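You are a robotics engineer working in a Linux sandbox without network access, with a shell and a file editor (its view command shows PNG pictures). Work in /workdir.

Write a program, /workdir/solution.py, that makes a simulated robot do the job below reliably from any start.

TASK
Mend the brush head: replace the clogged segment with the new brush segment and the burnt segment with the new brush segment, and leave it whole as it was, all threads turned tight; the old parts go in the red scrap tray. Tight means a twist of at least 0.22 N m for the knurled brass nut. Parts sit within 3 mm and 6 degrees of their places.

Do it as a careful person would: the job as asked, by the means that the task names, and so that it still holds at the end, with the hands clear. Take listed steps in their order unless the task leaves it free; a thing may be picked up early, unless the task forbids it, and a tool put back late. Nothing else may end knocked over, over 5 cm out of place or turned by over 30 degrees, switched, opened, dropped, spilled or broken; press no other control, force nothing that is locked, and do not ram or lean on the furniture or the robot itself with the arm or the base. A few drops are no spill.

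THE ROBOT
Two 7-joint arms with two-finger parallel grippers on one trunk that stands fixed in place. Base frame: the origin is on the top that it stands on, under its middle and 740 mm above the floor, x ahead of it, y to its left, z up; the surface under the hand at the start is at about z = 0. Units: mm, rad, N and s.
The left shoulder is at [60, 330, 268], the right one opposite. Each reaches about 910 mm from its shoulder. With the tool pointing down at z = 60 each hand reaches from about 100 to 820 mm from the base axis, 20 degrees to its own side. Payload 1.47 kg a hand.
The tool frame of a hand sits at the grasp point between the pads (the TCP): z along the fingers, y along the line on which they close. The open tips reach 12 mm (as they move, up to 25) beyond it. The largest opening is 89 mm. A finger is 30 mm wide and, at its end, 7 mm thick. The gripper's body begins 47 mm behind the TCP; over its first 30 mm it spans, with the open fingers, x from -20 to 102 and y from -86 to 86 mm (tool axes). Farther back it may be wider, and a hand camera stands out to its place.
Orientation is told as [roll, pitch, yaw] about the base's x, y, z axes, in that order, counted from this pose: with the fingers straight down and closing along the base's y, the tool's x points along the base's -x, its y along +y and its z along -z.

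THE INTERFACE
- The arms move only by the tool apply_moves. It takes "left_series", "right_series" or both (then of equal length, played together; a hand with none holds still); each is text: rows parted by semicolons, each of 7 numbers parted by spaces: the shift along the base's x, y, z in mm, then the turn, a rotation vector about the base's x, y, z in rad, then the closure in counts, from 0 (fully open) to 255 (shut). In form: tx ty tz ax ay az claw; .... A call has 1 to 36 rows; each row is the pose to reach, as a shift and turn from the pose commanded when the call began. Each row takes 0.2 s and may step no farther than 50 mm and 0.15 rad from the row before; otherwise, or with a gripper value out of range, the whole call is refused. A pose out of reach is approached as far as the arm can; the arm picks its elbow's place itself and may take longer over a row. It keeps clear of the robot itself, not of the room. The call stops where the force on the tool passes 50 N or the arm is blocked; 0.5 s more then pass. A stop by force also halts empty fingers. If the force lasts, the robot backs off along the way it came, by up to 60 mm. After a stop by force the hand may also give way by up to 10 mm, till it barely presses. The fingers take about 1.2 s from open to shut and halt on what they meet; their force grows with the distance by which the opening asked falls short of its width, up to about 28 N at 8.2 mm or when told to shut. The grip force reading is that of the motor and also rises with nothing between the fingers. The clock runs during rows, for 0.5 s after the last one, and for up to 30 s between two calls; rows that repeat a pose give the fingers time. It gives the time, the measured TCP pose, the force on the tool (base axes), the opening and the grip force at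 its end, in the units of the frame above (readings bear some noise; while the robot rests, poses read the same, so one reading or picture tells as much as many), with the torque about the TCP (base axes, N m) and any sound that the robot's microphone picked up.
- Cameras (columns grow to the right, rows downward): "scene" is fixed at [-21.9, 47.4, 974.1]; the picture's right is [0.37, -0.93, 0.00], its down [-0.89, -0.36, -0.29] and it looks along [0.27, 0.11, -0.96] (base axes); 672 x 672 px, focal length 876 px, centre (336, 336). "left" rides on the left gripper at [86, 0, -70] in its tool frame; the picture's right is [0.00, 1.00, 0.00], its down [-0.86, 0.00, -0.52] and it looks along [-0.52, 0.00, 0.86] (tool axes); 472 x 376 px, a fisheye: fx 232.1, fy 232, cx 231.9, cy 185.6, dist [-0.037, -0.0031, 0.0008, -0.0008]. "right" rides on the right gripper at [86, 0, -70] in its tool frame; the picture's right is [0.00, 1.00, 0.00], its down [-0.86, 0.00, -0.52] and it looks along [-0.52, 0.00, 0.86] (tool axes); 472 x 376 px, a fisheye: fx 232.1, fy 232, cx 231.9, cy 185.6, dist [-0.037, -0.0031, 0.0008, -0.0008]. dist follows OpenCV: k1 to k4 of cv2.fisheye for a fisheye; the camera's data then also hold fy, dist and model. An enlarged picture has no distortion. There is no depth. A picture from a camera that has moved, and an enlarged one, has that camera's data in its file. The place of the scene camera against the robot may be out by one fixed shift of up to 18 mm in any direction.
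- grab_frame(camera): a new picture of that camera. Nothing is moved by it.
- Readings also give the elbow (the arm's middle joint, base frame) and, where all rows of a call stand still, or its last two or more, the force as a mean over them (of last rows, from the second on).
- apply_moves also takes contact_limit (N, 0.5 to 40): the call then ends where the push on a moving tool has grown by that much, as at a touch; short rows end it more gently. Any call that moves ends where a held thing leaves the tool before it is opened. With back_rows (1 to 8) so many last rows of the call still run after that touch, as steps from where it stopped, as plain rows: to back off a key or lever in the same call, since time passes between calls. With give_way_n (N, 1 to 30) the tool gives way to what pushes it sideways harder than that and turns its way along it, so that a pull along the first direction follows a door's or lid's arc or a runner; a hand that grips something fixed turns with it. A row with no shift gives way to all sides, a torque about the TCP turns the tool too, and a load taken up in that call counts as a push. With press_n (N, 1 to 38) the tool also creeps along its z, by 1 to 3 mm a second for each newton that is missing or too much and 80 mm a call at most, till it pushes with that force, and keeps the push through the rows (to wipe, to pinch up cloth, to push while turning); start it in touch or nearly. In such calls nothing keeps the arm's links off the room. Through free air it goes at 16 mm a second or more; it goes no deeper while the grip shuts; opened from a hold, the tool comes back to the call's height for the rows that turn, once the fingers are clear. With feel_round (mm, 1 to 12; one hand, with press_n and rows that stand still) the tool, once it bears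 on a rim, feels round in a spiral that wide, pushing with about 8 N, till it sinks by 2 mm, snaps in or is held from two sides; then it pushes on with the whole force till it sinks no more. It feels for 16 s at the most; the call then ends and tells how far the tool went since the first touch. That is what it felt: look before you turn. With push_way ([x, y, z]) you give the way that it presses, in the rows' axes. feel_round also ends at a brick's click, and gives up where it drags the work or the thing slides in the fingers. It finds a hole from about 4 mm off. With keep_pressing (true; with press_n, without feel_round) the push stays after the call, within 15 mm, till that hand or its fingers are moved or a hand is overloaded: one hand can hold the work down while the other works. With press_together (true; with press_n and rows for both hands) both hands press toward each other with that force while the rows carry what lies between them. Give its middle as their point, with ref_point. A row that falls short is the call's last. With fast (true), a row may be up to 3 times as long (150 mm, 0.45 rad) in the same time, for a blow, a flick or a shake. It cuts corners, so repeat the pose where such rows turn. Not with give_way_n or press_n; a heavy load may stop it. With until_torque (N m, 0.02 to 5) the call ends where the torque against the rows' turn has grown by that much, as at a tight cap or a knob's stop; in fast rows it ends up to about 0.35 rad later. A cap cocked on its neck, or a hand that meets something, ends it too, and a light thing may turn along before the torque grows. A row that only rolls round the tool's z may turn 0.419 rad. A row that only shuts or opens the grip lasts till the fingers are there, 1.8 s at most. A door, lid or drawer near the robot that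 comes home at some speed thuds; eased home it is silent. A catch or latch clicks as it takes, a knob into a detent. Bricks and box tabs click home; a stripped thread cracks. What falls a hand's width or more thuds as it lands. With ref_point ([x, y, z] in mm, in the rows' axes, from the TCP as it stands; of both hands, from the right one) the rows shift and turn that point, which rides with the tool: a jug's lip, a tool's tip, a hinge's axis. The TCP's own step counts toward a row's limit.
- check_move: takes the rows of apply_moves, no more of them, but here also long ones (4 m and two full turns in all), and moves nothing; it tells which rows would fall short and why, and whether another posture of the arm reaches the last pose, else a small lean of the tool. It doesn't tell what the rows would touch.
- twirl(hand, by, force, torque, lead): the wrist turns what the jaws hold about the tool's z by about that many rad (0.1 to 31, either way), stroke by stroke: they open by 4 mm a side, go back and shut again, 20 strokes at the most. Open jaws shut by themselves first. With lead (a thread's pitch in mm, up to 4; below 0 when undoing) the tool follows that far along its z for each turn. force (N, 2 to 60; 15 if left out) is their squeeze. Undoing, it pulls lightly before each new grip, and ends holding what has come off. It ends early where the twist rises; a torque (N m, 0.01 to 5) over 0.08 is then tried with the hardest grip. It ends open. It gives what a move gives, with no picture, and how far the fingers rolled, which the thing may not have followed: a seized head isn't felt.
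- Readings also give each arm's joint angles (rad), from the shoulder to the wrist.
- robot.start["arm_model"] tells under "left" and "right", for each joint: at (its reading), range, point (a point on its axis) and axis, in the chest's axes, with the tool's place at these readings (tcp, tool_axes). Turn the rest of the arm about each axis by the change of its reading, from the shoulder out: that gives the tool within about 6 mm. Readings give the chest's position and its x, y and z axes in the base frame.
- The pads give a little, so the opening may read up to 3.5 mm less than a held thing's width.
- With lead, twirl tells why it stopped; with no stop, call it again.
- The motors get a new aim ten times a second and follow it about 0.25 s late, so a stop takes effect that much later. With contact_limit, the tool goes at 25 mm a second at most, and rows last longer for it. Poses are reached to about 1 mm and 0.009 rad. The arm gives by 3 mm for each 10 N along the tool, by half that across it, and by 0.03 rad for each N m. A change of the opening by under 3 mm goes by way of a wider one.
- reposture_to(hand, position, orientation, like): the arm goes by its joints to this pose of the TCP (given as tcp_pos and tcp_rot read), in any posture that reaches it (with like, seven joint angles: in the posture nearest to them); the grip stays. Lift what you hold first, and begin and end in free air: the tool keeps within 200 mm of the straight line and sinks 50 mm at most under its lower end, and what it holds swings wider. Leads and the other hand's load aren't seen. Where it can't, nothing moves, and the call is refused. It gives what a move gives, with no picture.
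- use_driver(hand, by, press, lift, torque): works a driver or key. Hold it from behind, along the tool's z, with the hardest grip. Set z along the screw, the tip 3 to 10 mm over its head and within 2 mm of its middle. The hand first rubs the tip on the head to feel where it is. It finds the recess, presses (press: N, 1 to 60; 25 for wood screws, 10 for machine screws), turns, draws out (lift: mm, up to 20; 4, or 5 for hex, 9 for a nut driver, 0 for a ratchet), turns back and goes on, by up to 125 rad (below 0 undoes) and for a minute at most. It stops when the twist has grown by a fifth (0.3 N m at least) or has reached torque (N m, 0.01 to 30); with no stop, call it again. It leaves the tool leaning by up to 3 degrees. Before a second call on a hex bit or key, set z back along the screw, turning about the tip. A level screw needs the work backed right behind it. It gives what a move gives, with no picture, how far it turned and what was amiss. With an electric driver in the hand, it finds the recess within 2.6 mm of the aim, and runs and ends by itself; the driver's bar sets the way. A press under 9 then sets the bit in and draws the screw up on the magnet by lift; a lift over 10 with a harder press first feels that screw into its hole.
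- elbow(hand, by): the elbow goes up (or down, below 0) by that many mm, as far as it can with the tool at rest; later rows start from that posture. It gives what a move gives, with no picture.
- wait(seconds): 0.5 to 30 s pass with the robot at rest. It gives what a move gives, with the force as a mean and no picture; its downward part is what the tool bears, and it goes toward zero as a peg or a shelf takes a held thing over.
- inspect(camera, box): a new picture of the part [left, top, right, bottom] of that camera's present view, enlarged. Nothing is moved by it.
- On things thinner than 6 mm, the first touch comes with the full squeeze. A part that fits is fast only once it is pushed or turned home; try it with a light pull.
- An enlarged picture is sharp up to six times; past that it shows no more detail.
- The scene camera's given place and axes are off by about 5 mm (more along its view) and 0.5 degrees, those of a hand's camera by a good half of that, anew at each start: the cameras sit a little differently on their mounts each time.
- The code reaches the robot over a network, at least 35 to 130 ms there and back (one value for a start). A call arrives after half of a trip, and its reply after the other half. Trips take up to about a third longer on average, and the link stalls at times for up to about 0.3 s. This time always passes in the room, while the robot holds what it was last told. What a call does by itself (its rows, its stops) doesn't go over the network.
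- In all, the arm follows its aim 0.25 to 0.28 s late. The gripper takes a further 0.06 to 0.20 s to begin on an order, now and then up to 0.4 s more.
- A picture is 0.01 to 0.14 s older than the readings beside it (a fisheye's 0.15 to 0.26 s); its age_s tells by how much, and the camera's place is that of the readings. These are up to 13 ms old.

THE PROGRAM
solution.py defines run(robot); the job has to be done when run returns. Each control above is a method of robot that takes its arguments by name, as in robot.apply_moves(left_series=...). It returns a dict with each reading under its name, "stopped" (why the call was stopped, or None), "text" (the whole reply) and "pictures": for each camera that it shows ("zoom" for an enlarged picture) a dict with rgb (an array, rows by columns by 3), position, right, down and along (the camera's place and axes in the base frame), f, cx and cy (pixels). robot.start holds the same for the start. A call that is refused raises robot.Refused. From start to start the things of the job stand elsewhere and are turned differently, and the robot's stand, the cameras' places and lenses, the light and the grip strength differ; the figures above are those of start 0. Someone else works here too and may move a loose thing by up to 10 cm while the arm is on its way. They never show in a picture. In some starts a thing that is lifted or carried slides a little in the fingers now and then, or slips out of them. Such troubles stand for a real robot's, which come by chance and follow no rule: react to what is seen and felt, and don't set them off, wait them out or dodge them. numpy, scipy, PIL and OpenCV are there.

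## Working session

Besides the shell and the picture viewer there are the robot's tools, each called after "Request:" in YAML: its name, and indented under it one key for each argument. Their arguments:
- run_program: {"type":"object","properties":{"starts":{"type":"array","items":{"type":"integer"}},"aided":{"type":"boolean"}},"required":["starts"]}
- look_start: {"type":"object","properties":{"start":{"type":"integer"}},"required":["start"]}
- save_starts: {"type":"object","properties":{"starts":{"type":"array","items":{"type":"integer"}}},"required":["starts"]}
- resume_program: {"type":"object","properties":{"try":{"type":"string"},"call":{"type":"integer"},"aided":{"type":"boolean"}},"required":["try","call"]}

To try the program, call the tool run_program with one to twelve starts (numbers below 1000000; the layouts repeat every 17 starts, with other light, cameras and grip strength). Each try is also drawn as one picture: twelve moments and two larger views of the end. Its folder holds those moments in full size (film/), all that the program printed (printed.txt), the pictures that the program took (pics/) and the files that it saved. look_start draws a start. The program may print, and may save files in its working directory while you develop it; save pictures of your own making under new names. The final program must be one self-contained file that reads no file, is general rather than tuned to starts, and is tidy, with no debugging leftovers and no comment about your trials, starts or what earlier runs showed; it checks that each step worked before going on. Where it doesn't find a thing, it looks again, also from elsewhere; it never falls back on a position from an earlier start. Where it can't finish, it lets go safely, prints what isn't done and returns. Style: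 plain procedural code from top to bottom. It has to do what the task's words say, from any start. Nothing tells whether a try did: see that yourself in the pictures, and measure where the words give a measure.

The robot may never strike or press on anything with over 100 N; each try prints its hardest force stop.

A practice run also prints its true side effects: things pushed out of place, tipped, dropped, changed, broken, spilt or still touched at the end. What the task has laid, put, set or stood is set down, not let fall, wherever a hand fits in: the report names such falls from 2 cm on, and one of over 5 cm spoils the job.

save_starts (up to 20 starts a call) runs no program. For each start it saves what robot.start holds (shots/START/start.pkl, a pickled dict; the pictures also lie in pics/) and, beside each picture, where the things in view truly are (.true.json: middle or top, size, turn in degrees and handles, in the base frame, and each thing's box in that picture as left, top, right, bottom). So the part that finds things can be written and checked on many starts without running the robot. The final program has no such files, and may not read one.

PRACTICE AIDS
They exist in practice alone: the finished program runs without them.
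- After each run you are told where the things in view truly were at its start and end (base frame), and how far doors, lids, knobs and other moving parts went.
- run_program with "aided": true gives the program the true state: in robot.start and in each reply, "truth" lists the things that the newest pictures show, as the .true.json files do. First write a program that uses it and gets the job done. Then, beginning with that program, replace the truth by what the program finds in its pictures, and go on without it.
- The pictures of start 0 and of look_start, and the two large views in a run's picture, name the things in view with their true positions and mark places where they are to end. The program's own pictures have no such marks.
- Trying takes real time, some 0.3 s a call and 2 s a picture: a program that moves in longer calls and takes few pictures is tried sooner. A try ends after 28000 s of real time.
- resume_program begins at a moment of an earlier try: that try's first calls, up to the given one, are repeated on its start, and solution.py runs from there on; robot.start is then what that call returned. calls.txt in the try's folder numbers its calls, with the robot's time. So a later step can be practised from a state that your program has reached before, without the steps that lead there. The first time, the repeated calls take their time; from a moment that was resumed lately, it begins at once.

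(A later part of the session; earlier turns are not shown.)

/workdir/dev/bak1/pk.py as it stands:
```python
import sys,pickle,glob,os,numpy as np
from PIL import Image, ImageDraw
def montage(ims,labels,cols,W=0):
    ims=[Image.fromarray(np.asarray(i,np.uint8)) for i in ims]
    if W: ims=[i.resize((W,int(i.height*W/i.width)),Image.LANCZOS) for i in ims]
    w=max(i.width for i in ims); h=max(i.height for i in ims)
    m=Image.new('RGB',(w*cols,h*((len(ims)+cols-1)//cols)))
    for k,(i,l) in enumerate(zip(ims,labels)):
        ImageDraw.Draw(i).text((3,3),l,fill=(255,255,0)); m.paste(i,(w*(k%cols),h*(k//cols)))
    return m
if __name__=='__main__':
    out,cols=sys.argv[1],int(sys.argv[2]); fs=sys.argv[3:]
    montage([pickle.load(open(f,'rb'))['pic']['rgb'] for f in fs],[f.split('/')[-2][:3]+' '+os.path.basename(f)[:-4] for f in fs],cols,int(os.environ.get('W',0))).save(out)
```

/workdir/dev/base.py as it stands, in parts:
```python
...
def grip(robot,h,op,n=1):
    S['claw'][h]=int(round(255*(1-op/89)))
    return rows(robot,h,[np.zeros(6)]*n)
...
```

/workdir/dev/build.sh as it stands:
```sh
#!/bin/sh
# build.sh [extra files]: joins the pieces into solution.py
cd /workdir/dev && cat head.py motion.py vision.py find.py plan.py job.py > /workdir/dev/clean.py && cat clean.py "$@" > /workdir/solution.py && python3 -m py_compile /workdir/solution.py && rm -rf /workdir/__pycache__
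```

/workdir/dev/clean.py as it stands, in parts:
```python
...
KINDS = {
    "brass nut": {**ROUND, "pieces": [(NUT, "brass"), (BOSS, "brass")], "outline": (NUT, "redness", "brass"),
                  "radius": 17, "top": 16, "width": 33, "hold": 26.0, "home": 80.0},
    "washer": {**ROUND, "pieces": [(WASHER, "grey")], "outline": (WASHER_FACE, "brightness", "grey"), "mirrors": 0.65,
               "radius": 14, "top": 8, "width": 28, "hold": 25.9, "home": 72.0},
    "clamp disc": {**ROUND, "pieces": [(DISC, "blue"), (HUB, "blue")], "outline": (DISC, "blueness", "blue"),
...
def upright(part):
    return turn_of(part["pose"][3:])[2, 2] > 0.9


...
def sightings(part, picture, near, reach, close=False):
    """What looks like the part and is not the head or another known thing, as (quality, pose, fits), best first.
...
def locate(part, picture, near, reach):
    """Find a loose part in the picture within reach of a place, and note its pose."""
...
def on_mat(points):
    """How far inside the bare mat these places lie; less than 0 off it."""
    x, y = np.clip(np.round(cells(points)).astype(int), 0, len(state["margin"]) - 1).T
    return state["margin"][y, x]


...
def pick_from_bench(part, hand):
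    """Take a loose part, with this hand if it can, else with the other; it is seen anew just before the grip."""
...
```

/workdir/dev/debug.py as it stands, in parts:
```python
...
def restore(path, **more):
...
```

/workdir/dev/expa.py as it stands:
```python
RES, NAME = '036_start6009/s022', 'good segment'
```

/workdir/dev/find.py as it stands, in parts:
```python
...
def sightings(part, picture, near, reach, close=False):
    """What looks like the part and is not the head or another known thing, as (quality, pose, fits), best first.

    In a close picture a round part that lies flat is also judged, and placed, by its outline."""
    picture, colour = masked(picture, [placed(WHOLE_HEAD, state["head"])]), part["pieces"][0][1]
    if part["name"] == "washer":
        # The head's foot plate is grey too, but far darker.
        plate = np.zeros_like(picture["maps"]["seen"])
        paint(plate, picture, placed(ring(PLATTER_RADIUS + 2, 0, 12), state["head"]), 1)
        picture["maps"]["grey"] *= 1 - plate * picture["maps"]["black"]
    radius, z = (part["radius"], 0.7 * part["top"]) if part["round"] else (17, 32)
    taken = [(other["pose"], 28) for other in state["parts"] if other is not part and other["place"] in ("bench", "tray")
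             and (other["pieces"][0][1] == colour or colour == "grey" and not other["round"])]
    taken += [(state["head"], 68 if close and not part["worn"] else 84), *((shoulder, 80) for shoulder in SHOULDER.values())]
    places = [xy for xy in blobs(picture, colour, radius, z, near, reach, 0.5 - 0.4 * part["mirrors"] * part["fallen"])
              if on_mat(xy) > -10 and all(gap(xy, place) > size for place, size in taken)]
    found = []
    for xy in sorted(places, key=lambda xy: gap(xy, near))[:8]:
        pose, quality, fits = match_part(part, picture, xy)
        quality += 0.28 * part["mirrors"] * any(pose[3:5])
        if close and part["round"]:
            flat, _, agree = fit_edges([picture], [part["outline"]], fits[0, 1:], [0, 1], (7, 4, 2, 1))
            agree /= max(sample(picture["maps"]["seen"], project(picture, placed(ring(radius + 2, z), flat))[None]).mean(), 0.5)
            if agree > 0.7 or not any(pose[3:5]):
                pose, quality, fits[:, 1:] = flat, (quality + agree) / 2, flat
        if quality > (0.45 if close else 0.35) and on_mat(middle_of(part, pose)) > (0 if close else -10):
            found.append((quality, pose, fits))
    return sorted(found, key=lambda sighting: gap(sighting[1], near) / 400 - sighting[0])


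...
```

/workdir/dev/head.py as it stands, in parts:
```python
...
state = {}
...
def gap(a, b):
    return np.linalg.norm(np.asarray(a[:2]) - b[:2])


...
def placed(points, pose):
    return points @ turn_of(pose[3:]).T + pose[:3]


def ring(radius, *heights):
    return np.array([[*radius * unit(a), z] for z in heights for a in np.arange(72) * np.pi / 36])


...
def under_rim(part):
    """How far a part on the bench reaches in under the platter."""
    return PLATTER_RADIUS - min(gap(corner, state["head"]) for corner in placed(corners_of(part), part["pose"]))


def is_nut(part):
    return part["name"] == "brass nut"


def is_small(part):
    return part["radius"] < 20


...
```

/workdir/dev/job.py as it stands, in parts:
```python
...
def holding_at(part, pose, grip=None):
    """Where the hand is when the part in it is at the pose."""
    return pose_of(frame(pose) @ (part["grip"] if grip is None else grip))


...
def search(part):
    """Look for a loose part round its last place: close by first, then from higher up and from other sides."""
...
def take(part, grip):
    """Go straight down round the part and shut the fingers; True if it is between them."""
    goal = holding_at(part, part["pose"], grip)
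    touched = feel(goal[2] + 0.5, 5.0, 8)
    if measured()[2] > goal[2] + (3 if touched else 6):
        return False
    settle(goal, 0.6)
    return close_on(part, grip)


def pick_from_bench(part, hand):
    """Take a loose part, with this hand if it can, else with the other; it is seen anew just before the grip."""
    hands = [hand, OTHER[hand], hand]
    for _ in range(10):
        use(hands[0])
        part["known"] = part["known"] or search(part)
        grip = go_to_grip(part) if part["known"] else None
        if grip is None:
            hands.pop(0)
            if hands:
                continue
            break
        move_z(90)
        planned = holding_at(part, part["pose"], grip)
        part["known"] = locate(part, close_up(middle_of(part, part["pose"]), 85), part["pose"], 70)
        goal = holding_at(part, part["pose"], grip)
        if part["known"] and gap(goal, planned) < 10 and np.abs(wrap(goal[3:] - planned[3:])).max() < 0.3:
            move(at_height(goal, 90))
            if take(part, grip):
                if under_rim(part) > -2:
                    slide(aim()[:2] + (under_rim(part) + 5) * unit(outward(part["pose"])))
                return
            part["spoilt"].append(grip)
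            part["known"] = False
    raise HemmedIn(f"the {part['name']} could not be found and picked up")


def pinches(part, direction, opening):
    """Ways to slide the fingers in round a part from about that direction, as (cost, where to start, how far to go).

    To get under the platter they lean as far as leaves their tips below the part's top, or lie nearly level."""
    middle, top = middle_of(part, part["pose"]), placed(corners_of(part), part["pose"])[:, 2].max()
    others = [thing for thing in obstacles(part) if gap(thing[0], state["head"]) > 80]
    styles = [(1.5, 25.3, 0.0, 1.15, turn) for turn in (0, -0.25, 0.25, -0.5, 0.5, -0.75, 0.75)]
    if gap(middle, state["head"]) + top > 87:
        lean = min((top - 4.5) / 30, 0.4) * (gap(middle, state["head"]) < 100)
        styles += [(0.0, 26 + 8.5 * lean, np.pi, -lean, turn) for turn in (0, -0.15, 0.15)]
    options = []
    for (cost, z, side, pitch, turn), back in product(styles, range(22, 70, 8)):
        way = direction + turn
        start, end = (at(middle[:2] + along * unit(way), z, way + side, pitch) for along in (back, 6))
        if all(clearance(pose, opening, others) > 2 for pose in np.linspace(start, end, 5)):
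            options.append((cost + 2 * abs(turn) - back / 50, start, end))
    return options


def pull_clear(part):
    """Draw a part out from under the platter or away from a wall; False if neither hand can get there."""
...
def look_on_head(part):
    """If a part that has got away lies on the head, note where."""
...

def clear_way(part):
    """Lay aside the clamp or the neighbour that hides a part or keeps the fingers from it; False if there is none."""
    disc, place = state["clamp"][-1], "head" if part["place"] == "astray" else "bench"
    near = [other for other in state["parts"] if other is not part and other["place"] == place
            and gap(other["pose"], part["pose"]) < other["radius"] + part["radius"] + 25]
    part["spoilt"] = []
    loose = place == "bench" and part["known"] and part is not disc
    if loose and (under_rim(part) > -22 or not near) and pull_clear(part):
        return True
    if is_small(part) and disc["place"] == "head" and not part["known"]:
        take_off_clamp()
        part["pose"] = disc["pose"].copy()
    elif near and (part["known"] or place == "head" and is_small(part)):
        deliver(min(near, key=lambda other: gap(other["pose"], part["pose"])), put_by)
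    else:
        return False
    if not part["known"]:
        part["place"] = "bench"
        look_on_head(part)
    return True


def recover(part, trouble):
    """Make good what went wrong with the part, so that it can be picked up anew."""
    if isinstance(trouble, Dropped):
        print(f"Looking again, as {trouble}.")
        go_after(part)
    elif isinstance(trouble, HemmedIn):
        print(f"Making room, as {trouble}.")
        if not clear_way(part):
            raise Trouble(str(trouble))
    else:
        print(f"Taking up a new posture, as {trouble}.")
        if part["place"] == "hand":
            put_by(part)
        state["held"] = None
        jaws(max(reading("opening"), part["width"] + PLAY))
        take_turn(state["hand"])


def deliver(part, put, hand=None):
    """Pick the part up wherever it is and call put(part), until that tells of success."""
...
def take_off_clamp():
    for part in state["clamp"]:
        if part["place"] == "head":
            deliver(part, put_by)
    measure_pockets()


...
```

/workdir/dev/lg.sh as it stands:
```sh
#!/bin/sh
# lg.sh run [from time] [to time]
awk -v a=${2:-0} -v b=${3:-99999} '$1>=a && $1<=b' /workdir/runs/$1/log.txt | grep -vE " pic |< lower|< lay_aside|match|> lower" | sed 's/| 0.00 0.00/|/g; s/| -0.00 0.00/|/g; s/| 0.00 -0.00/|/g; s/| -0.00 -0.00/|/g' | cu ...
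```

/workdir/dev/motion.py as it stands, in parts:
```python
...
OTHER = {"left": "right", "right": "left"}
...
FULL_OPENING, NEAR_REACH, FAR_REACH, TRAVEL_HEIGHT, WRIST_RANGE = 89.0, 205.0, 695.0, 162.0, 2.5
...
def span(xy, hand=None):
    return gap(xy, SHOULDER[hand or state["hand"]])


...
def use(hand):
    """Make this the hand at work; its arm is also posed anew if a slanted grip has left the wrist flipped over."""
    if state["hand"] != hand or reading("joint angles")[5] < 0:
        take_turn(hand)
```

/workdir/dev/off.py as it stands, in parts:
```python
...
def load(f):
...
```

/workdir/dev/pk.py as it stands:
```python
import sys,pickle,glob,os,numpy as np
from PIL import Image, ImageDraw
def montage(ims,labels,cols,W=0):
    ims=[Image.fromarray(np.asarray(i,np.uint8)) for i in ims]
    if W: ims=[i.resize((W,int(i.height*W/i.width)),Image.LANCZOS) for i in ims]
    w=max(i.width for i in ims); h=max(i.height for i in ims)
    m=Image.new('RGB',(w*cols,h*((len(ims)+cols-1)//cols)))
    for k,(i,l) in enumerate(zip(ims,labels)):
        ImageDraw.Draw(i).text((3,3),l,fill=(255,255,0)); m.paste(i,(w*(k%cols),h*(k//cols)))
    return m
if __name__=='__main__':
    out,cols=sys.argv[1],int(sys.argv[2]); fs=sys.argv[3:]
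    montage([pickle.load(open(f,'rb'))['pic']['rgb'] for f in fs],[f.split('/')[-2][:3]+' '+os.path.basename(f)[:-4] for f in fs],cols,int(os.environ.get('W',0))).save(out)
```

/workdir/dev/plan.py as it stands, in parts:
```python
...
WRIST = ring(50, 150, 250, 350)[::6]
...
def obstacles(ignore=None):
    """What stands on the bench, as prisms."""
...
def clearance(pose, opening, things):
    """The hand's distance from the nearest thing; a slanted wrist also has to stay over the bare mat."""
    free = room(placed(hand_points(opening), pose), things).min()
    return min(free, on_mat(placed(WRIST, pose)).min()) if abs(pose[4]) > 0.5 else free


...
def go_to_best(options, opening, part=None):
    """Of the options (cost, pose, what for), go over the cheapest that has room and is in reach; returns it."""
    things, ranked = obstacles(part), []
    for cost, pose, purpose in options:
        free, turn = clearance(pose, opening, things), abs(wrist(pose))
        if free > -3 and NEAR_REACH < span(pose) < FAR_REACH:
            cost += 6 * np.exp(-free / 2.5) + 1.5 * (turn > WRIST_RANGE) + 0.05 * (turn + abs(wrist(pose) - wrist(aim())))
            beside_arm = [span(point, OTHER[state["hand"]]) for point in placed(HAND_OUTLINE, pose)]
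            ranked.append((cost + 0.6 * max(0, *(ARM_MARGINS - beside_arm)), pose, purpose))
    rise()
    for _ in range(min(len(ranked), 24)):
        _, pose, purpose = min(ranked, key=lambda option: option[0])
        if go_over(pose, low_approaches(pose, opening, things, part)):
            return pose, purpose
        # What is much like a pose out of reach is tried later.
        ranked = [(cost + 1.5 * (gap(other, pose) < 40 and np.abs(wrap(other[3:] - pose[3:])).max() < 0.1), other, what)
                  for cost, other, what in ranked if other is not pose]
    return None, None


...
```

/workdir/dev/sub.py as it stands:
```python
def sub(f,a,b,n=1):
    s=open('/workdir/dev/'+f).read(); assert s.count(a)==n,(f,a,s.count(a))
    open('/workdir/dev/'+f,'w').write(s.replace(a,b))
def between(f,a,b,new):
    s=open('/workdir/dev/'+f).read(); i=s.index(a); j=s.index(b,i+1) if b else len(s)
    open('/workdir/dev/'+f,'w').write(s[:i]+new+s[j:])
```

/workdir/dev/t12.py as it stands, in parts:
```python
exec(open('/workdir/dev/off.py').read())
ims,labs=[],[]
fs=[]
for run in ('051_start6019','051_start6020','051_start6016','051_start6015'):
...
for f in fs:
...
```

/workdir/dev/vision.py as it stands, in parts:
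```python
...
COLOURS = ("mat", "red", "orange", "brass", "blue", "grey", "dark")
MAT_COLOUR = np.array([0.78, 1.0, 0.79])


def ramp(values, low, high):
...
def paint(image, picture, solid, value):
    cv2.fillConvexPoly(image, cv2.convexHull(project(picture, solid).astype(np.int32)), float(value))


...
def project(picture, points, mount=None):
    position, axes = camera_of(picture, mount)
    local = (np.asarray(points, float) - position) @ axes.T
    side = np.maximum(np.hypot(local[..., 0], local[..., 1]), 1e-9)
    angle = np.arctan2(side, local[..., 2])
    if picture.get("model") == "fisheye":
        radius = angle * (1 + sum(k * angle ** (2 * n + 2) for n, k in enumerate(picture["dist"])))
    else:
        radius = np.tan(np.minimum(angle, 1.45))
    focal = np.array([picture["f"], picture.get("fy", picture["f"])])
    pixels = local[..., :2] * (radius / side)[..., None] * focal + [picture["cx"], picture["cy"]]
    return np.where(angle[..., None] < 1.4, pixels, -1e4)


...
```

View /workdir/pics/a.png

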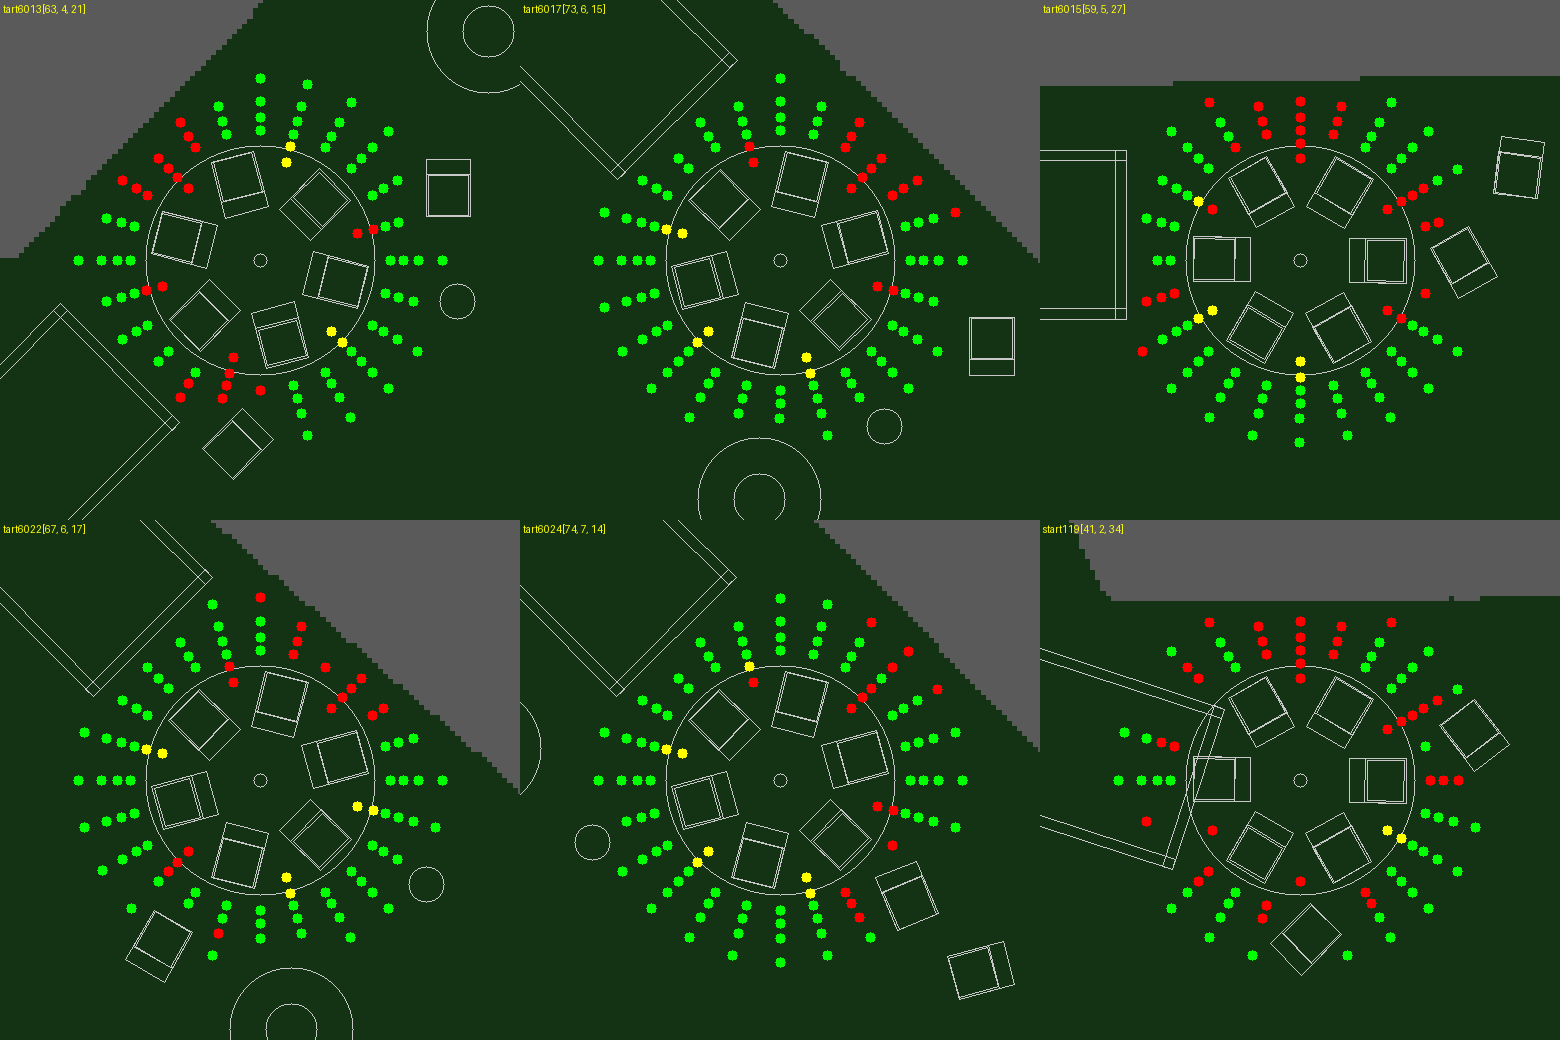

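```bash
cd /workdir/dev; mkdir -p bak4; cp head.py motion.py vision.py find.py plan.py job.py bak4/; cat sub.py; cat > e1.py <<'E'
from sub import *
sub('find.py','''        picture["maps"]["grey"] *= 1 - plate * picture["maps"]["black"]
''','''        picture["maps"]["grey"] *= 1 - plate * picture["maps"]["black"]
    if is_nut(part) and close:
        # Straight under the camera its face glares nearly white.
        glare, eye = np.zeros_like(picture["maps"]["seen"]), picture["position"]
        paint(glare, picture, ring(0.3 * eye[2], part["top"]) + [*eye[:2], 0], 1)
        picture["maps"]["brass"] += glare * (picture["maps"]["grey"] - picture["maps"]["dark"])
''')
sub('find.py','''    taken += [(state["head"], 68''','''    taken += [(other["pose"], 12) for other in state["parts"] if is_nut(part) and other["name"] == "washer"]
    taken += [(state["head"], 68''')
sub('plan.py','''        if free > -3 and NEAR_REACH < span(pose) < FAR_REACH:
''','''        if free > -3 and NEAR_REACH < span(pose) < FAR_REACH and span(placed(WRIST, pose).mean(axis=0)) > NEAR_REACH - 15:
''')
sub('job.py','''    hands = [hand, OTHER[hand], hand]
    for _ in range(10):
        use(hands[0])
        part["known"] = part["known"] or search(part)
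        grip''','''    hands, places = [hand, OTHER[hand], hand], []
    for _ in range(10):
        use(hands[0])
        part["known"] = part["known"] or search(part)
        if part["known"] and len(part["spoilt"]) > 1 and under_rim(part) > -10:
            break
        grip''')
sub('job.py','''        goal = holding_at(part, part["pose"], grip)
        if part["known"] and gap(goal, planned) < 10''','''        # What was found at the same place twice is there, even if it does not show from over the grip.
        part["known"] = part["known"] or any(gap(part["pose"], place) < 6 for place in places)
        places.append(part["pose"])
        goal = holding_at(part, part["pose"], grip)
        if part["known"] and gap(goal, planned) < 10''')
sub('job.py','''    others = [thing for thing in obstacles(part) if gap(thing[0], state["head"]) > 80]
''','''    but_platter = obstacles(part)[1:]
    but_head = [thing for thing in but_platter if gap(thing[0], state["head"]) > 80]
''')
sub('job.py','''        styles += [(0.0, 26 + 8.5 * lean, np.pi, -lean, turn) for turn in (0, -0.15, 0.15)]
''','''        styles += [(0.0, 26 + 8.5 * lean, side, lean * np.cos(side), turn) for side in (0, np.pi) for turn in (0, -0.15, 0.15)]
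''')
sub('job.py','''        if all(clearance(pose, opening, others) > 2 for pose in np.linspace(start, end, 5)):
''','''        things = but_platter if 0 <= pitch < 1 else but_head
        if all(clearance(pose, opening, things) > 2 for pose in np.linspace(start, end, 5)):
''')
between('job.py','def clear_way(part):','def recover(','''def clear_way(part):
    """Lay aside the clamp or a neighbour that hides a part or keeps the fingers from it; False if there is none."""
    disc, place = state["clamp"][-1], "head" if part["place"] == "astray" else "bench"
    near = [other for other in state["parts"] if other is not part and other["place"] == place
            and gap(other["pose"], part["pose"]) < other["radius"] + part["radius"] + 25]
    part["spoilt"] = []
    if place == "bench" and part["known"] and part is not disc:
        if (under_rim(part) > -22 or not near) and pull_clear(part):
            return True
        near = near or [other for other in state["parts"] if not other["round"] and other["place"] in ("head", "bench")
                        and other is not part and gap(other["pose"], part["pose"]) < 120]
    neighbour = min(near, key=lambda other: gap(other["pose"], part["pose"]), default=None)
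    if is_small(part) and disc["place"] == "head" and not part["known"]:
        take_off_clamp()
        part["pose"] = disc["pose"].copy()
    elif neighbour and (part["known"] or place == "head" and is_small(part)):
        if neighbour["place"] == "head" and disc["place"] == "head":
            take_off_clamp()
        deliver(neighbour, put_by)
    else:
        return False
    if not part["known"]:
        part["place"] = "bench"
        look_on_head(part)
    return True


''')
E
python3 e1.py; ./build.sh debug.py drops.py; grep -n "def recover" -B6 -A3 job.py; python3 t12.py 2>&1 | grep -v "^r/" | cut -c1-200
```

```text
def sub(f,a,b,n=1):
    s=open('/workdir/dev/'+f).read(); assert s.count(a)==n,(f,a,s.count(a))
    open('/workdir/dev/'+f,'w').write(s.replace(a,b))
def between(f,a,b,new):
    s=open('/workdir/dev/'+f).read(); i=s.index(a); j=s.index(b,i+1) if b else len(s)
    open('/workdir/dev/'+f,'w').write(s[:i]+new+s[j:])
558-    if not part["known"]:
559-        part["place"] = "bench"
560-        look_on_head(part)
561-    return True
562-
563-
564:def recover(part, trouble):
565-    """Make good what went wrong with the part, so that it can be picked up anew."""
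566-    if isinstance(trouble, Dropped):
567-        print(f"Looking again, as {trouble}.")
051_start6019 ['t6019/s012_pick_from_bench.pkl', 't6019/s014_pick_from_bench.pkl', 't6019/s016_pick_from_bench.pkl'] 20
051_start6020 ['t6020/s014_pick_from_bench.pkl', 't6020/s016_pick_from_bench.pkl', 't6020/s018_pick_from_bench.pkl'] 10
051_start6016 ['t6016/s017_pick_from_bench.pkl', 't6016/s035_pick_from_bench.pkl', 't6016/s037_pick_from_bench.pkl'] 21
051_start6015 ['t6015/s092_pick_from_bench.pkl', 't6015/s094_pick_from_bench.pkl', 't6015/s096_pick_from_bench.pkl'] 10
[]
[(np.float64(0.85), array([372.94, 365.12,   4.7 ,   0.  ,   0.  ,   0.  ]))]
[(np.float64(0.82), array([269.26,  56.67,   0.  ,   0.  ,   0.  ,   0.  ]))]
[(np.float64(0.88), array([161.4, 162.6,   0. ,   0. ,   0. ,   0. ]))]
```

```bash
cd /workdir/dev; cat > t14.py <<'E'
exec(open('/workdir/dev/off.py').read())
for f in [f for f in sorted(glob.glob(R+'051_start6019/s*pick_from_bench.pkl'))][::4]+[R+'051_start6019/s063_pick_from_bench.pkl']:
    d=pickle.load(open(f,'rb')); state.update(d['state']); p=load(f)
    part=next(q for q in state['parts'] if q['name']=='brass nut'); part.update(KINDS['brass nut'])
    print(f[-26:],part['pose'],p['position'],on_mat(part['pose']),[(q['name'],q['pose'][:2]) for q in state['parts'] if q['place']=='bench'])
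    print([(round(q,2),pose) for q,pose,_ in sightings(part,p,part['pose'],70,True)], locate(part,p,part['pose'],70), part['pose'])
E
python3 t14.py | cut -c1-330
```

```text
9/s012_pick_from_bench.pkl [322.59 395.22  16.     3.14   0.     0.  ] [315.2 377.6 201.2] 120.26637102698326 [('good segment', array([189.41, 120.05])), ('good segment', array([260.37, -53.79])), ('brass nut', array([322.59, 395.22]))]
[] False [322.59 395.22  16.     3.14   0.     0.  ]
9/s020_pick_from_bench.pkl [322.71 394.99  16.     3.14   0.     0.  ] [315.8 375.  199.8] 120.26637102698326 [('good segment', array([189.41, 120.05])), ('good segment', array([260.37, -53.79])), ('brass nut', array([322.71, 394.99]))]
[] False [322.71 394.99  16.     3.14   0.     0.  ]
9/s028_pick_from_bench.pkl [322.39 394.79  16.     3.14   0.     0.  ] [315.1 377.4 200.2] 120.26637102698326 [('good segment', array([189.41, 120.05])), ('good segment', array([260.37, -53.79])), ('brass nut', array([322.39, 394.79]))]
[] False [322.39 394.79  16.     3.14   0.     0.  ]
9/s047_pick_from_bench.pkl [322.64 394.84  16.     3.14   0.     0.  ] [317.  376.4 200.4] 120.26637102698326 [('good segment', array([189.41, 120.05])), ('good segment', array([260.37, -53.79])), ('brass nut', array([322.64, 394.84])), ('washer', array([355.76,   2.4 ])), ('clamp disc', array([339.76, 282.4 ]))]
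[] False [322.64 394.84  16.     3.14   0.     0.  ]
9/s055_pick_from_bench.pkl [322.29 395.17  16.     3.14   0.     0.  ] [316.1 376.7 201.1] 120.26637102698326 [('good segment', array([189.41, 120.05])), ('good segment', array([260.37, -53.79])), ('brass nut', array([322.29, 395.17])), ('washer', array([355.76,   2.4 ])), ('clamp disc', array([339.76, 282.4 ]))]
[] False [322.29 395.17  16.     3.14   0.     0.  ]
9/s063_pick_from_bench.pkl [322.65 395.02  16.     3.14   0.     0.  ] [316.  376.4 199. ] 120.26637102698326 [('good segment', array([189.41, 120.05])), ('good segment', array([260.37, -53.79])), ('brass nut', array([322.65, 395.02])), ('washer', array([355.76,   2.4 ])), ('clamp disc', array([339.76, 282.4 ]))]
[] False [322.65 395.02  16.     3.14   0.     0.  ]
9/s063_pick_from_bench.pkl [322.65 395.02  16.     3.14   0.     0.  ] [316.  376.4 199. ] 120.26637102698326 [('good segment', array([189.41, 120.05])), ('good segment', array([260.37, -53.79])), ('brass nut', array([322.65, 395.02])), ('washer', array([355.76,   2.4 ])), ('clamp disc', array([339.76, 282.4 ]))]
[] False [322.65 395.02  16.     3.14   0.     0.  ]
```

```bash
cd /workdir/dev; cat > t14.py <<'E'
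exec(open('/workdir/dev/off.py').read())
f=R+'051_start6019/s063_pick_from_bench.pkl'
d=pickle.load(open(f,'rb')); state.update(d['state']); p=load(f)
part=next(q for q in state['parts'] if q['name']=='brass nut'); part.update(KINDS['brass nut'])
for n in ('blobs','match_part','fit_edges'):
    def w(n=n,f=globals()[n]):
        def g(*a,**k):
            r=f(*a,**k); print(n,r if n=='blobs' else r[:2] if n=='match_part' else r); return r
        return g
    globals()[n]=w()
print(sightings(part,p,part['pose'],70,True))
print(state['tray'])
E
python3 t14.py | cut -c1-330
```

```text
blobs []
[]
[548.8  234.55   0.     0.     0.     2.72]
```

```bash
cd /workdir/dev; cat > e2.py <<'E'
from sub import *
sub('vision.py','''    cv2.fillConvexPoly(image, cv2.convexHull(project(picture, solid).astype(np.int32)), float(value))
''','''    pixels = project(picture, solid)
    ahead = pixels[pixels[:, 0] != BEHIND].astype(np.int32)
    if len(ahead):
        cv2.fillConvexPoly(image, cv2.convexHull(ahead), float(value))
''')
sub('vision.py','pixels, -1e4)','pixels, BEHIND)')
sub('vision.py','''MAT_COLOUR = np.array([0.78, 1.0, 0.79])
''','''MAT_COLOUR = np.array([0.78, 1.0, 0.79])
BEHIND = -1e4  # the pixel given for a point that is not in front of the camera
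''')
E
python3 e2.py; ./build.sh debug.py drops.py; python3 t12.py 2>&1 | grep -v "^r/" | cut -c1-200 | tail -4; cat > exp8.py <<'E'

def mend(to_do):
    P = restore(RES); state['held'] = None; state.setdefault('way_out', [])
    for q in state['parts']: q.setdefault('spoilt', [])
    part = next(q for q in state['parts'] if q['name'] == NAME and q['fallen']); part['known'] = False
    for _ in range(5):
        deliver(part, put_by)
        part['known'] = False
        if search(part) and upright(part): break
E
grep -n "pic 3[6-9]" ../runs/051_start6013/log.txt; grep -E " (71[0-9]|72[0-9]|73[0-9])\.. s" ../runs/051_start6013/calls.txt | head -30 | tr '\n' ';'; echo; grep -n "pic " ../runs/051_start6017/log.txt | tail -3;  grep -E " (60[0-9])\.. s" ../runs/051_start6017/calls.txt | tr '\n' ';'
```

```text
[(np.float64(0.9), array([322.57, 394.93,   0.  ,   0.  ,   0.  ,   0.  ]))]
[(np.float64(0.85), array([372.94, 365.12,   4.7 ,   0.  ,   0.  ,   0.  ]))]
[(np.float64(0.82), array([269.26,  56.67,   0.  ,   0.  ,   0.  ,   0.  ]))]
[(np.float64(0.88), array([161.4, 162.6,   0. ,   0. ,   0. ,   0. ]))]
287:  715   pic 36 look_on_head
292:  718   pic 37 look_closely
296:  729   pic 38 search
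299:  732   pic 39 look_closely
392 714.6 s apply_moves;393 714.6 s inspect;394 715.6 s check_move;395 718.4 s apply_moves;396 718.5 s inspect;397 718.6 s check_move;398 726.4 s apply_moves;399 728.8 s apply_moves;400 728.9 s grab_frame;401 729.1 s check_move;402 731.5 s apply_moves;403 731.6 s inspect;404 731.9 s check_move;405 735.3 s apply_moves;406 738.9 s reposture_to;
251:  588   pic 33 search
254:  598   pic 34 search
257:  606   pic 35 look_closely
323 606.0 s apply_moves;324 606.0 s inspect;325 606.2 s check_move;326 609.6 s apply_moves;
```

```bash
cd /workdir/dev; echo "RES, NAME = '051_start6013/s039', 'brass nut'" > expa.py; ./build.sh debug.py exp8.py expa.py
```

```text
(no output)
```

Request:
resume_program:
  try: "051_start6013"
  call: 403

```text
start 6013: the program ran to its end; ended at 1204 s after 256 calls; force stops 0; side effects: none; picture: runs/053_start6013/film.png
truly, at the start (base frame, mm): brush segment middle [223.0, -116.0, 26.0], turned 132.0 degrees; brush segment middle [422.0, -115.0, 72.0], turned 15.0 degrees; brush segment middle [380.0, -73.0, 72.0], turned 75.0 degrees; brush segment middle [322.0, -88.0, 72.0], turned 135.0 degrees; brush segment middle [422.0, -275.0, 26.0], turned -179.0 degrees; brush segment middle [349.0, -189.0, 72.0], turned -105.0 degrees; clamp disc middle [364.0, -131.0, 63.0], turned -45.0 degrees; steel washer middle [364.0, -131.0, 76.0], turned -45.0 degrees; knurled brass nut middle [364.0, -131.0, 88.0], turned -45.0 degrees; clogged segment middle [407.0, -173.0, 72.0], turned -45.0 degrees; burnt segment middle [306.0, -146.0, 72.0], turned -165.0 degrees; red scrap tray top [223.0, 39.0, 4.0], turned -45.0 degrees; leaflet middle [576.0, -12.0, 133.0], turned -44.0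 degrees; scrap tray middle [223.0, 39.0, 18.0], turned -45.0 degrees
truly, at the end (base frame, mm): 
Making room, as the brass nut could not be found and picked up.
Making room, as the brass nut could not be found and picked up.
sim time 1204
```

```bash
cd /workdir/dev; W=170 ./lg.sh 053_start6013 | grep -v fit_edges | head -120; echo "RES, NAME = '051_start6017/s035', 'brass nut'" > expa.py; ./build.sh debug.py exp8.py expa.py
```

```text
  732 > pick_from_bench brass nut right
  732  > search brass nut
  735   go_to_best 24 -> [508.8 -195.1 170.0 | -1.52] wrist 1.3 span 469
  735   locate brass nut False [508.8 -195.1 0.0 | 0.00] 
  745   go_to_best 24 -> [512.2 -265.0 260.0 | 1.62] wrist -1.7 span 457
  751   go_to_best 24 -> [444.3 -65.0 170.0 | -3.09] wrist -0.6 span 467
  751   locate brass nut True [442.2 -56.0 16.0 | 3.14 0.00 0.00] 
  751  < search True
  751  go_to_best 96 -> None 
  751  > take_turn left
  761  go_to_best 96 -> None 
  761  > take_turn right
  766  go_to_best 96 -> None 
  766 ! pick_from_bench HemmedIn the brass nut could not be found and picked up
  766 > clear_way brass nut
  766  > pull_clear brass nut
  766   go_to_best 0 -> None 
  766   > take_turn left
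  772   go_to_best 0 -> None 
  772  < pull_clear False
  772  > take_turn right
  777  > pick_from_head washer
  781   go_to_best 80 -> [364.4 -130.9 97.9 | 2.36] wrist -1.4 span 364
  787   feel 98.40 5.00 8 -> False z 97.40 F [0.6, -0.4, 0.0] op 37.20
  790   close_on washer True op 27.00 [364.7 -131.2 98.5 | 2.36] wrist -1.36
  790  > lay_aside washer right
  795   go_to_best 96 -> [444.4 -258.9 25.9 | 2.36] wrist -1.0 span 391
  802    feel 0.90 4.00 41 -> True z 26.40 F [-0.4, -0.9, 0.5] op 27.00
  806    let_go washer bench [444.4 -258.9 0.0 | 0.00]
  806  > pick_from_head clamp disc
  811   go_to_best 80 -> [364.4 -130.9 83.8 | -2.75] wrist -0.2 span 364
  817   feel 84.30 5.00 8 -> False z 83.70 F [-0.3, 1.0, 0.8] op 52.40
  818   close_on clamp disc True op 39.30 [364.2 -130.9 83.7 | -2.75] wrist -0.19
  818  > lay_aside clamp disc right
  824   go_to_best 96 -> [340.4 -314.9 29.8 | 3.01] wrist -0.2 span 281
  830    feel 4.80 4.00 41 -> True z 29.80 F [0.2, 0.0, -1.3] op 39.30
  835    let_go clamp disc bench [340.4 -314.9 0.0 | -0.52]
  835  > measure_pockets
  840  > pick_from_head good segment
  850   go_to_best 300 -> [428.2 -114.0 93.0 | 0.26] wrist 2.9 span 427
  855   feel 93.50 5.00 8 -> False z 93.40 F [-0.5, -1.2, 0.2] op 44.90
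  857   close_on good segment True op 31.80 [428.2 -114.2 93.6 | 0.26] wrist 2.87
  857  > lay_aside good segment right
  869   go_to_best 96 -> [540.4 -250.9 47.0 | -2.62] wrist 0.4 span 487
  875    feel 22.00 4.00 41 -> True z 47.70 F [-0.5, -0.4, 0.2] op 31.80
  880    let_go good segment bench [540.4 -250.9 0.0 | -2.62]
  880 < clear_way True
  880 > pick_from_bench brass nut right
  888  go_to_best 96 -> [444.5 -50.5 29.0 | 1.18] wrist -2.6 span 475
  892  locate brass nut False [442.2 -56.0 16.0 | 3.14 0.00 0.00] 
  892  > search brass nut
  902   go_to_best 24 -> [442.2 -56.0 170.0 | 2.75] wrist -1.0 span 470
  902   locate brass nut True [442.0 -55.9 16.0 | 3.14 0.00 0.00] 
  902  < search True
  907  go_to_best 96 -> [444.3 -50.3 29.0 | 1.18] wrist -2.6 span 475
  911  locate brass nut False [442.0 -55.9 16.0 | 3.14 0.00 0.00] 
  915  feel 29.54 5.00 8 -> True z 51.90 F [0.7, 0.3, 1.8] op 39.90
  915  > search brass nut
  925   go_to_best 24 -> [442.0 -55.9 170.0 | 2.75] wrist -1.0 span 470
  925   locate brass nut True [441.6 -55.2 16.0 | 3.14 0.00 0.00] 
  925  < search True
  931  go_to_best 96 -> [443.9 -49.6 29.0 | 1.18] wrist -2.6 span 475
  935  locate brass nut False [441.6 -55.2 16.0 | 3.14 0.00 0.00] 
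  939  feel 29.54 5.00 8 -> True z 51.90 F [-0.5, 0.7, 1.0] op 39.70
  939  > search brass nut
  949   go_to_best 24 -> [441.6 -55.2 170.0 | 2.75] wrist -1.0 span 470
  949   locate brass nut True [442.3 -55.8 16.0 | 3.14 0.00 0.00] 
  949  < search True
  949 ! pick_from_bench HemmedIn the brass nut could not be found and picked up
  949 > clear_way brass nut
  949  > pull_clear brass nut
  949   go_to_best 0 -> None 
  949   > take_turn left
  958   go_to_best 0 -> None 
  958  < pull_clear False
  958  > take_turn right
  964  > pick_from_head good segment
  968   go_to_best 300 -> [381.6 -67.2 93.0 | 1.31] wrist -2.5 span 415
  974   feel 93.50 5.00 8 -> False z 94.20 F [-0.5, 0.6, 0.1] op 45.10
  977   close_on good segment True op 31.80 [381.5 -67.4 93.2 | 1.30] wrist -2.52
  977  > lay_aside good segment right
  984   go_to_best 96 -> [468.4 -354.9 47.0 | 1.57] wrist -1.5 span 409
  990    feel 22.00 4.00 41 -> True z 47.20 F [0.2, 0.4, 0.6] op 31.80
  994    let_go good segment bench [468.4 -354.9 0.0 | 1.57]
  994 < clear_way True
  994 > pick_from_bench brass nut right
  998  go_to_best 96 -> [446.6 -51.6 29.0 | 0.79] wrist -3.0 span 476
 1002  locate brass nut False [442.3 -55.8 16.0 | 3.14 0.00 0.00] 
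 1002  > search brass nut
 1014   go_to_best 24 -> [442.3 -55.8 170.0 | 3.14] wrist -0.6 span 470
 1014   locate brass nut True [442.1 -56.4 16.0 | 3.14 0.00 0.00] 
 1014  < search True
 1022  go_to_best 96 -> [446.3 -52.2 29.0 | 0.79] wrist -3.0 span 476
 1025  locate brass nut False [442.1 -56.4 16.0 | 3.14 0.00 0.00] 
 1030  feel 29.54 5.00 8 -> False z 30.10 F [-0.1, -0.3, 0.3] op 52.20
 1033  close_on brass nut True op 33.10 [446.3 -52.1 29.7 | 0.78] wrist -2.98
 1033 > lay_aside brass nut right
 1044  go_to_best 96 -> [486.4 -194.9 29.0 | 3.14] wrist -0.3 span 447
 1050   feel 4.04 4.00 41 -> True z 29.70 F [0.4, -0.1, 0.1] op 33.10
 1055   let_go brass nut bench [492.4 -194.9 16.0 | 3.14 0.00 2.36]
 1055 > search brass nut
 1058  go_to_best 24 -> [492.4 -194.9 170.0 | 3.14] wrist -0.3 span 453
 1058  locate brass nut True [491.3 -195.2 16.0 | 3.14 0.00 0.00] 
 1058 < search True
 1058 > pick_from_bench brass nut right
 1058  > search brass nut
 1060   go_to_best 24 -> [491.3 -195.2 170.0 | 3.14] wrist -0.3 span 452
 1060   locate brass nut True [491.1 -195.3 16.0 | 3.14 0.00 0.00] 
 1060  < search True
 1061  go_to_best 96 -> [491.1 -195.3 29.0 | 3.14] wrist -0.3 span 452
 1065  locate brass nut True [492.5 -195.5 16.0 | 3.14 0.00 0.00] 
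 1070  feel 29.54 5.00 8 -> False z 28.50 F [0.1, -0.4, -0.7] op 52.00
 1076  close_on brass nut True op 33.20 [492.7 -195.5 30.2 | 3.14] wrist -0.30
 1076 > lay_aside brass nut right
 1082  go_to_best 96 -> [492.4 -194.9 29.0 | 2.62] wrist -0.8 span 453
 1088   feel 4.04 4.00 41 -> True z 30.10 F [0.0, 0.3, -1.0] op 33.20
 1092   let_go brass nut bench [492.4 -194.9 16.0 | 3.14 0.00 -0.52]
 1092 > search brass nut
 1096  go_to_best 24 -> [492.4 -194.9 170.0 | 2.62] wrist -0.8 span 453
 1096  locate brass nut True [490.5 -194.2 16.0 | 3.14 0.00 0.00] 
```

Request:
resume_program:
  try: "051_start6017"
  call: 324

```text
start 6017: the program ran to its end; ended at 997 s after 180 calls; force stops 0; side effects: none; picture: runs/054_start6017/film.png
truly, at the start (base frame, mm): brush segment middle [367.0, -31.0, 26.0], turned 3.0 degrees; brush segment middle [450.0, 73.0, 72.0], turned -75.0 degrees; brush segment middle [493.0, 115.0, 72.0], turned -15.0 degrees; brush segment middle [477.0, 173.0, 72.0], turned 45.0 degrees; brush segment middle [226.0, -119.0, 26.0], turned 170.0 degrees; brush segment middle [377.0, 146.0, 72.0], turned 165.0 degrees; clamp disc middle [435.0, 131.0, 63.0], turned -135.0 degrees; steel washer middle [435.0, 131.0, 76.0], turned -135.0 degrees; knurled brass nut middle [435.0, 131.0, 88.0], turned -135.0 degrees; clogged segment middle [393.0, 88.0, 72.0], turned -135.0 degrees; burnt segment middle [419.0, 189.0, 72.0], turned 105.0 degrees; red scrap tray top [605.0, 272.0, 4.0], turned -135.0 degrees; leaflet middle [563.0, -72.0, 133.0], turned -135.0 degrees; scrap tray middle [605.0, 272.0, 18.0], turned -135.0 degrees
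truly, at the end (base frame, mm): brush segment middle [393.0, 88.0, 72.0], turned -135.0 degrees; brush segment middle [451.0, 73.0, 72.0], turned -75.0 degrees; brush segment middle [284.0, -68.0, 26.0], turned 90.0 degrees; brush segment middle [270.0, 56.0, 26.0], turned 30.0 degrees; brush segment middle [271.0, 166.0, 26.0], turned 120.0 degrees; brush segment middle [377.0, 146.0, 72.0], turned 165.0 degrees; clamp disc middle [412.0, 315.0, 9.0], turned -117.0 degrees; steel washer middle [356.0, 2.0, 4.0], turned -134.0 degrees; knurled brass nut middle [484.0, 212.0, 8.0], turned -38.0 degrees; clogged segment middle [640.0, 306.0, 30.0], turned -135.0 degrees; burnt segment middle [581.0, 248.0, 30.0], turned -135.0 degrees; red scrap tray top [605.0, 272.0, 4.0], turned -135.0 degrees; leaflet middle [563.0, -72.0, 133.0], turned -135.0 degrees
Making room, as the brass nut could not be found and picked up.
Making room, as the brass nut could not be found and picked up.
Making room, as the brass nut could not be found and picked up.
Making room, as the brass nut could not be found and picked up.
Making room, as the brass nut could not be found and picked up.
Making room, as the brass nut could not be found and picked up.
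Making room, as the brass nut could not be found and picked up.
Stopped: the brass nut could not be found and picked up. Not done: take off nut, washer and clamp disc; replace the clogged segment; replace the burnt segment; put disc, washer and nut back and turn the nut tight; put the old segments in the scrap tray.
sim time 997
```

```bash
cd /workdir/dev; W=170 ./lg.sh 053_start6013 1096 1300| grep -v fit_edges | grep -E "go_to_best 96|check_move|let_go" | head -30; echo; W=170 ./lg.sh 054_start6017 | grep -vE "fit_edges|take_turn|go_to_best 24|search" | head -90
```

```text
 1100  go_to_best 96 -> [490.3 -193.5 29.0 | 2.75] wrist -0.7 span 451
 1116  go_to_best 96 -> [492.4 -194.9 29.0 | 2.62] wrist -0.8 span 453
 1127   let_go brass nut bench [492.4 -194.9 16.0 | 3.14 0.00 -0.13]
 1134  go_to_best 96 -> [490.8 -194.6 29.0 | 2.36] wrist -1.1 span 452
 1152  go_to_best 96 -> [492.4 -194.9 29.0 | 2.62] wrist -0.8 span 453
 1163   let_go brass nut bench [492.4 -194.9 16.0 | 3.14 0.00 0.26]
 1170  go_to_best 96 -> [491.0 -194.8 29.0 | 2.75] wrist -0.7 span 452
 1187  go_to_best 96 -> [492.4 -194.9 29.0 | 2.62] wrist -0.8 span 453
 1198   let_go brass nut bench [492.4 -194.9 16.0 | 3.14 0.00 -0.13]

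  606 > pick_from_bench brass nut left
  609   locate brass nut True [471.0 195.0 0.0 | 0.00] 
  609  go_to_best 80 -> None 
  616  go_to_best 80 -> None 
  622  go_to_best 80 -> None 
  622 ! pick_from_bench HemmedIn the brass nut could not be found and picked up
  622 > clear_way brass nut
  622  > pull_clear brass nut
  622   go_to_best 2 -> None 
  628   go_to_best 2 -> None 
  628  < pull_clear False
  634  > pick_from_head washer
  638   go_to_best 80 -> [435.8 130.6 97.9 | 1.18] wrist -1.5 span 425
  644   feel 98.40 5.00 8 -> False z 98.00 F [-0.1, 0.2, -1.2] op 38.40
  646   close_on washer True op 26.50 [435.4 130.4 98.5 | 1.18] wrist -1.47
  646  > lay_aside washer left
  651   go_to_best 96 -> [355.8 2.6 25.9 | 1.18] wrist -1.1 span 441
  658    feel 0.90 4.00 41 -> True z 26.50 F [0.1, 0.8, 0.0] op 26.20
  662    let_go washer bench [355.8 2.6 0.0 | 0.00]
  662  > pick_from_head clamp disc
  666   go_to_best 80 -> [435.8 130.6 83.8 | 1.96] wrist -0.7 span 425
  671   feel 84.30 5.00 8 -> False z 84.40 F [0.0, -0.1, -0.4] op 51.80
  673   close_on clamp disc True op 39.20 [435.4 130.5 84.5 | 1.96] wrist -0.70
  673  > lay_aside clamp disc left
  678   go_to_best 96 -> [411.8 314.6 29.8 | 2.49] wrist -0.6 span 352
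  685    feel 4.80 4.00 41 -> True z 30.40 F [0.6, 0.2, 0.1] op 39.20
  689    let_go clamp disc bench [411.8 314.6 0.0 | 0.52]
  689  > measure_pockets
  694  > pick_from_head good segment
  700   go_to_best 300 -> [482.4 177.4 93.0 | 0.79] wrist -2.0 span 449
  706   feel 93.50 5.00 8 -> False z 93.70 F [-0.4, -0.5, 0.3] op 45.20
  708   close_on good segment True op 31.90 [482.3 177.8 92.8 | 0.79] wrist -2.01
  708  > lay_aside good segment left
  714   go_to_best 96 -> [275.8 58.6 47.0 | 0.52] wrist -1.7 span 347
  721    feel 22.00 4.00 41 -> True z 47.20 F [0.6, 0.5, 0.2] op 31.90
  725    let_go good segment bench [275.8 58.6 0.0 | 0.52]
  725 < clear_way True
  725 > pick_from_bench brass nut left
  725  go_to_best 80 -> None 
  735  go_to_best 80 -> None 
  742  go_to_best 80 -> None 
  742 ! pick_from_bench HemmedIn the brass nut could not be found and picked up
  742 > clear_way brass nut
  742  > pull_clear brass nut
  742   go_to_best 2 -> None 
  748   go_to_best 2 -> None 
  748  < pull_clear False
  755  > pick_from_head good segment
  759   go_to_best 300 -> [418.5 194.3 93.0 | 1.84] wrist -0.9 span 383
  763   feel 93.50 5.00 8 -> False z 93.10 F [0.9, 0.4, -1.2] op 45.00
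  764   close_on good segment True op 32.20 [418.1 194.5 93.1 | 1.84] wrist -0.94
  764  > lay_aside good segment left
  769   go_to_best 96 -> [267.8 170.6 47.0 | 2.09] wrist -0.4 span 262
  775    feel 22.00 4.00 41 -> True z 47.50 F [-0.3, 0.3, 0.1] op 32.20
  780    let_go good segment bench [267.8 170.6 0.0 | 2.09]
  780 < clear_way True
  780 > pick_from_bench brass nut left
  780  go_to_best 80 -> None 
  788  go_to_best 80 -> None 
  794  go_to_best 80 -> None 
  794 ! pick_from_bench HemmedIn the brass nut could not be found and picked up
  794 > clear_way brass nut
  794  > pull_clear brass nut
  798   go_to_best 9 -> [494.0 225.3 29.3 | 0.00 0.38 0.92] wrist -2.0 span 446
  805   feel 29.26 5.00 8 -> False z 29.20 F [-0.4, 0.1, -0.7] op 50.10
  806   slide [474.6 199.8 29.3 | 0.00 0.38 0.92] -> [487.4 216.7 29.6 | 0.00 0.38 0.92] r 100.35 F [0.7, 0.0, -0.7] op 50.10
  810   slide [494.0 225.3 29.3 | 0.00 0.38 0.92] -> [493.6 225.5 29.1 | -0.00 0.38 0.92] r 111.09 F [0.7, 0.6, -0.3] op 30.50
  814  < pull_clear True
  814 < clear_way True
  814 > pick_from_bench brass nut left
  826   locate brass nut True [482.4 211.7 17.0 | 1.57 0.00 5.76] 
  826  go_to_best 11 -> None 
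  833  go_to_best 11 -> None 
  838  go_to_best 11 -> None 
  838 ! pick_from_bench HemmedIn the brass nut could not be found and picked up
  838 > clear_way brass nut
  838  > pull_clear brass nut
  842   go_to_best 5 -> [496.6 227.5 29.4 | 0.00 0.40 0.90] wrist -2.0 span 448
  849   feel 29.40 5.00 8 -> False z 29.20 F [0.5, 1.0, -0.6] op 50.00
  852   slide [481.7 208.7 29.4 | 0.00 0.40 0.90] -> [487.8 216.6 29.5 | 0.00 0.40 0.91] r 100.47 F [1.2, 0.8, -0.8] op 50.00
  855   slide [496.6 227.5 29.4 | 0.00 0.40 0.90] -> [497.0 227.4 29.8 | -0.00 0.40 0.90] r 114.50 F [-0.2, -0.4, 0.1] op 32.50
  859  < pull_clear True
  859 < clear_way True
  859 > pick_from_bench brass nut left
  873   locate brass nut True [480.9 207.0 0.0 | 0.00] 
  873  go_to_best 80 -> None 
  880  go_to_best 80 -> None 
  887  go_to_best 80 -> None 
  887 ! pick_from_bench HemmedIn the brass nut could not be found and picked up
  887 > clear_way brass nut
```

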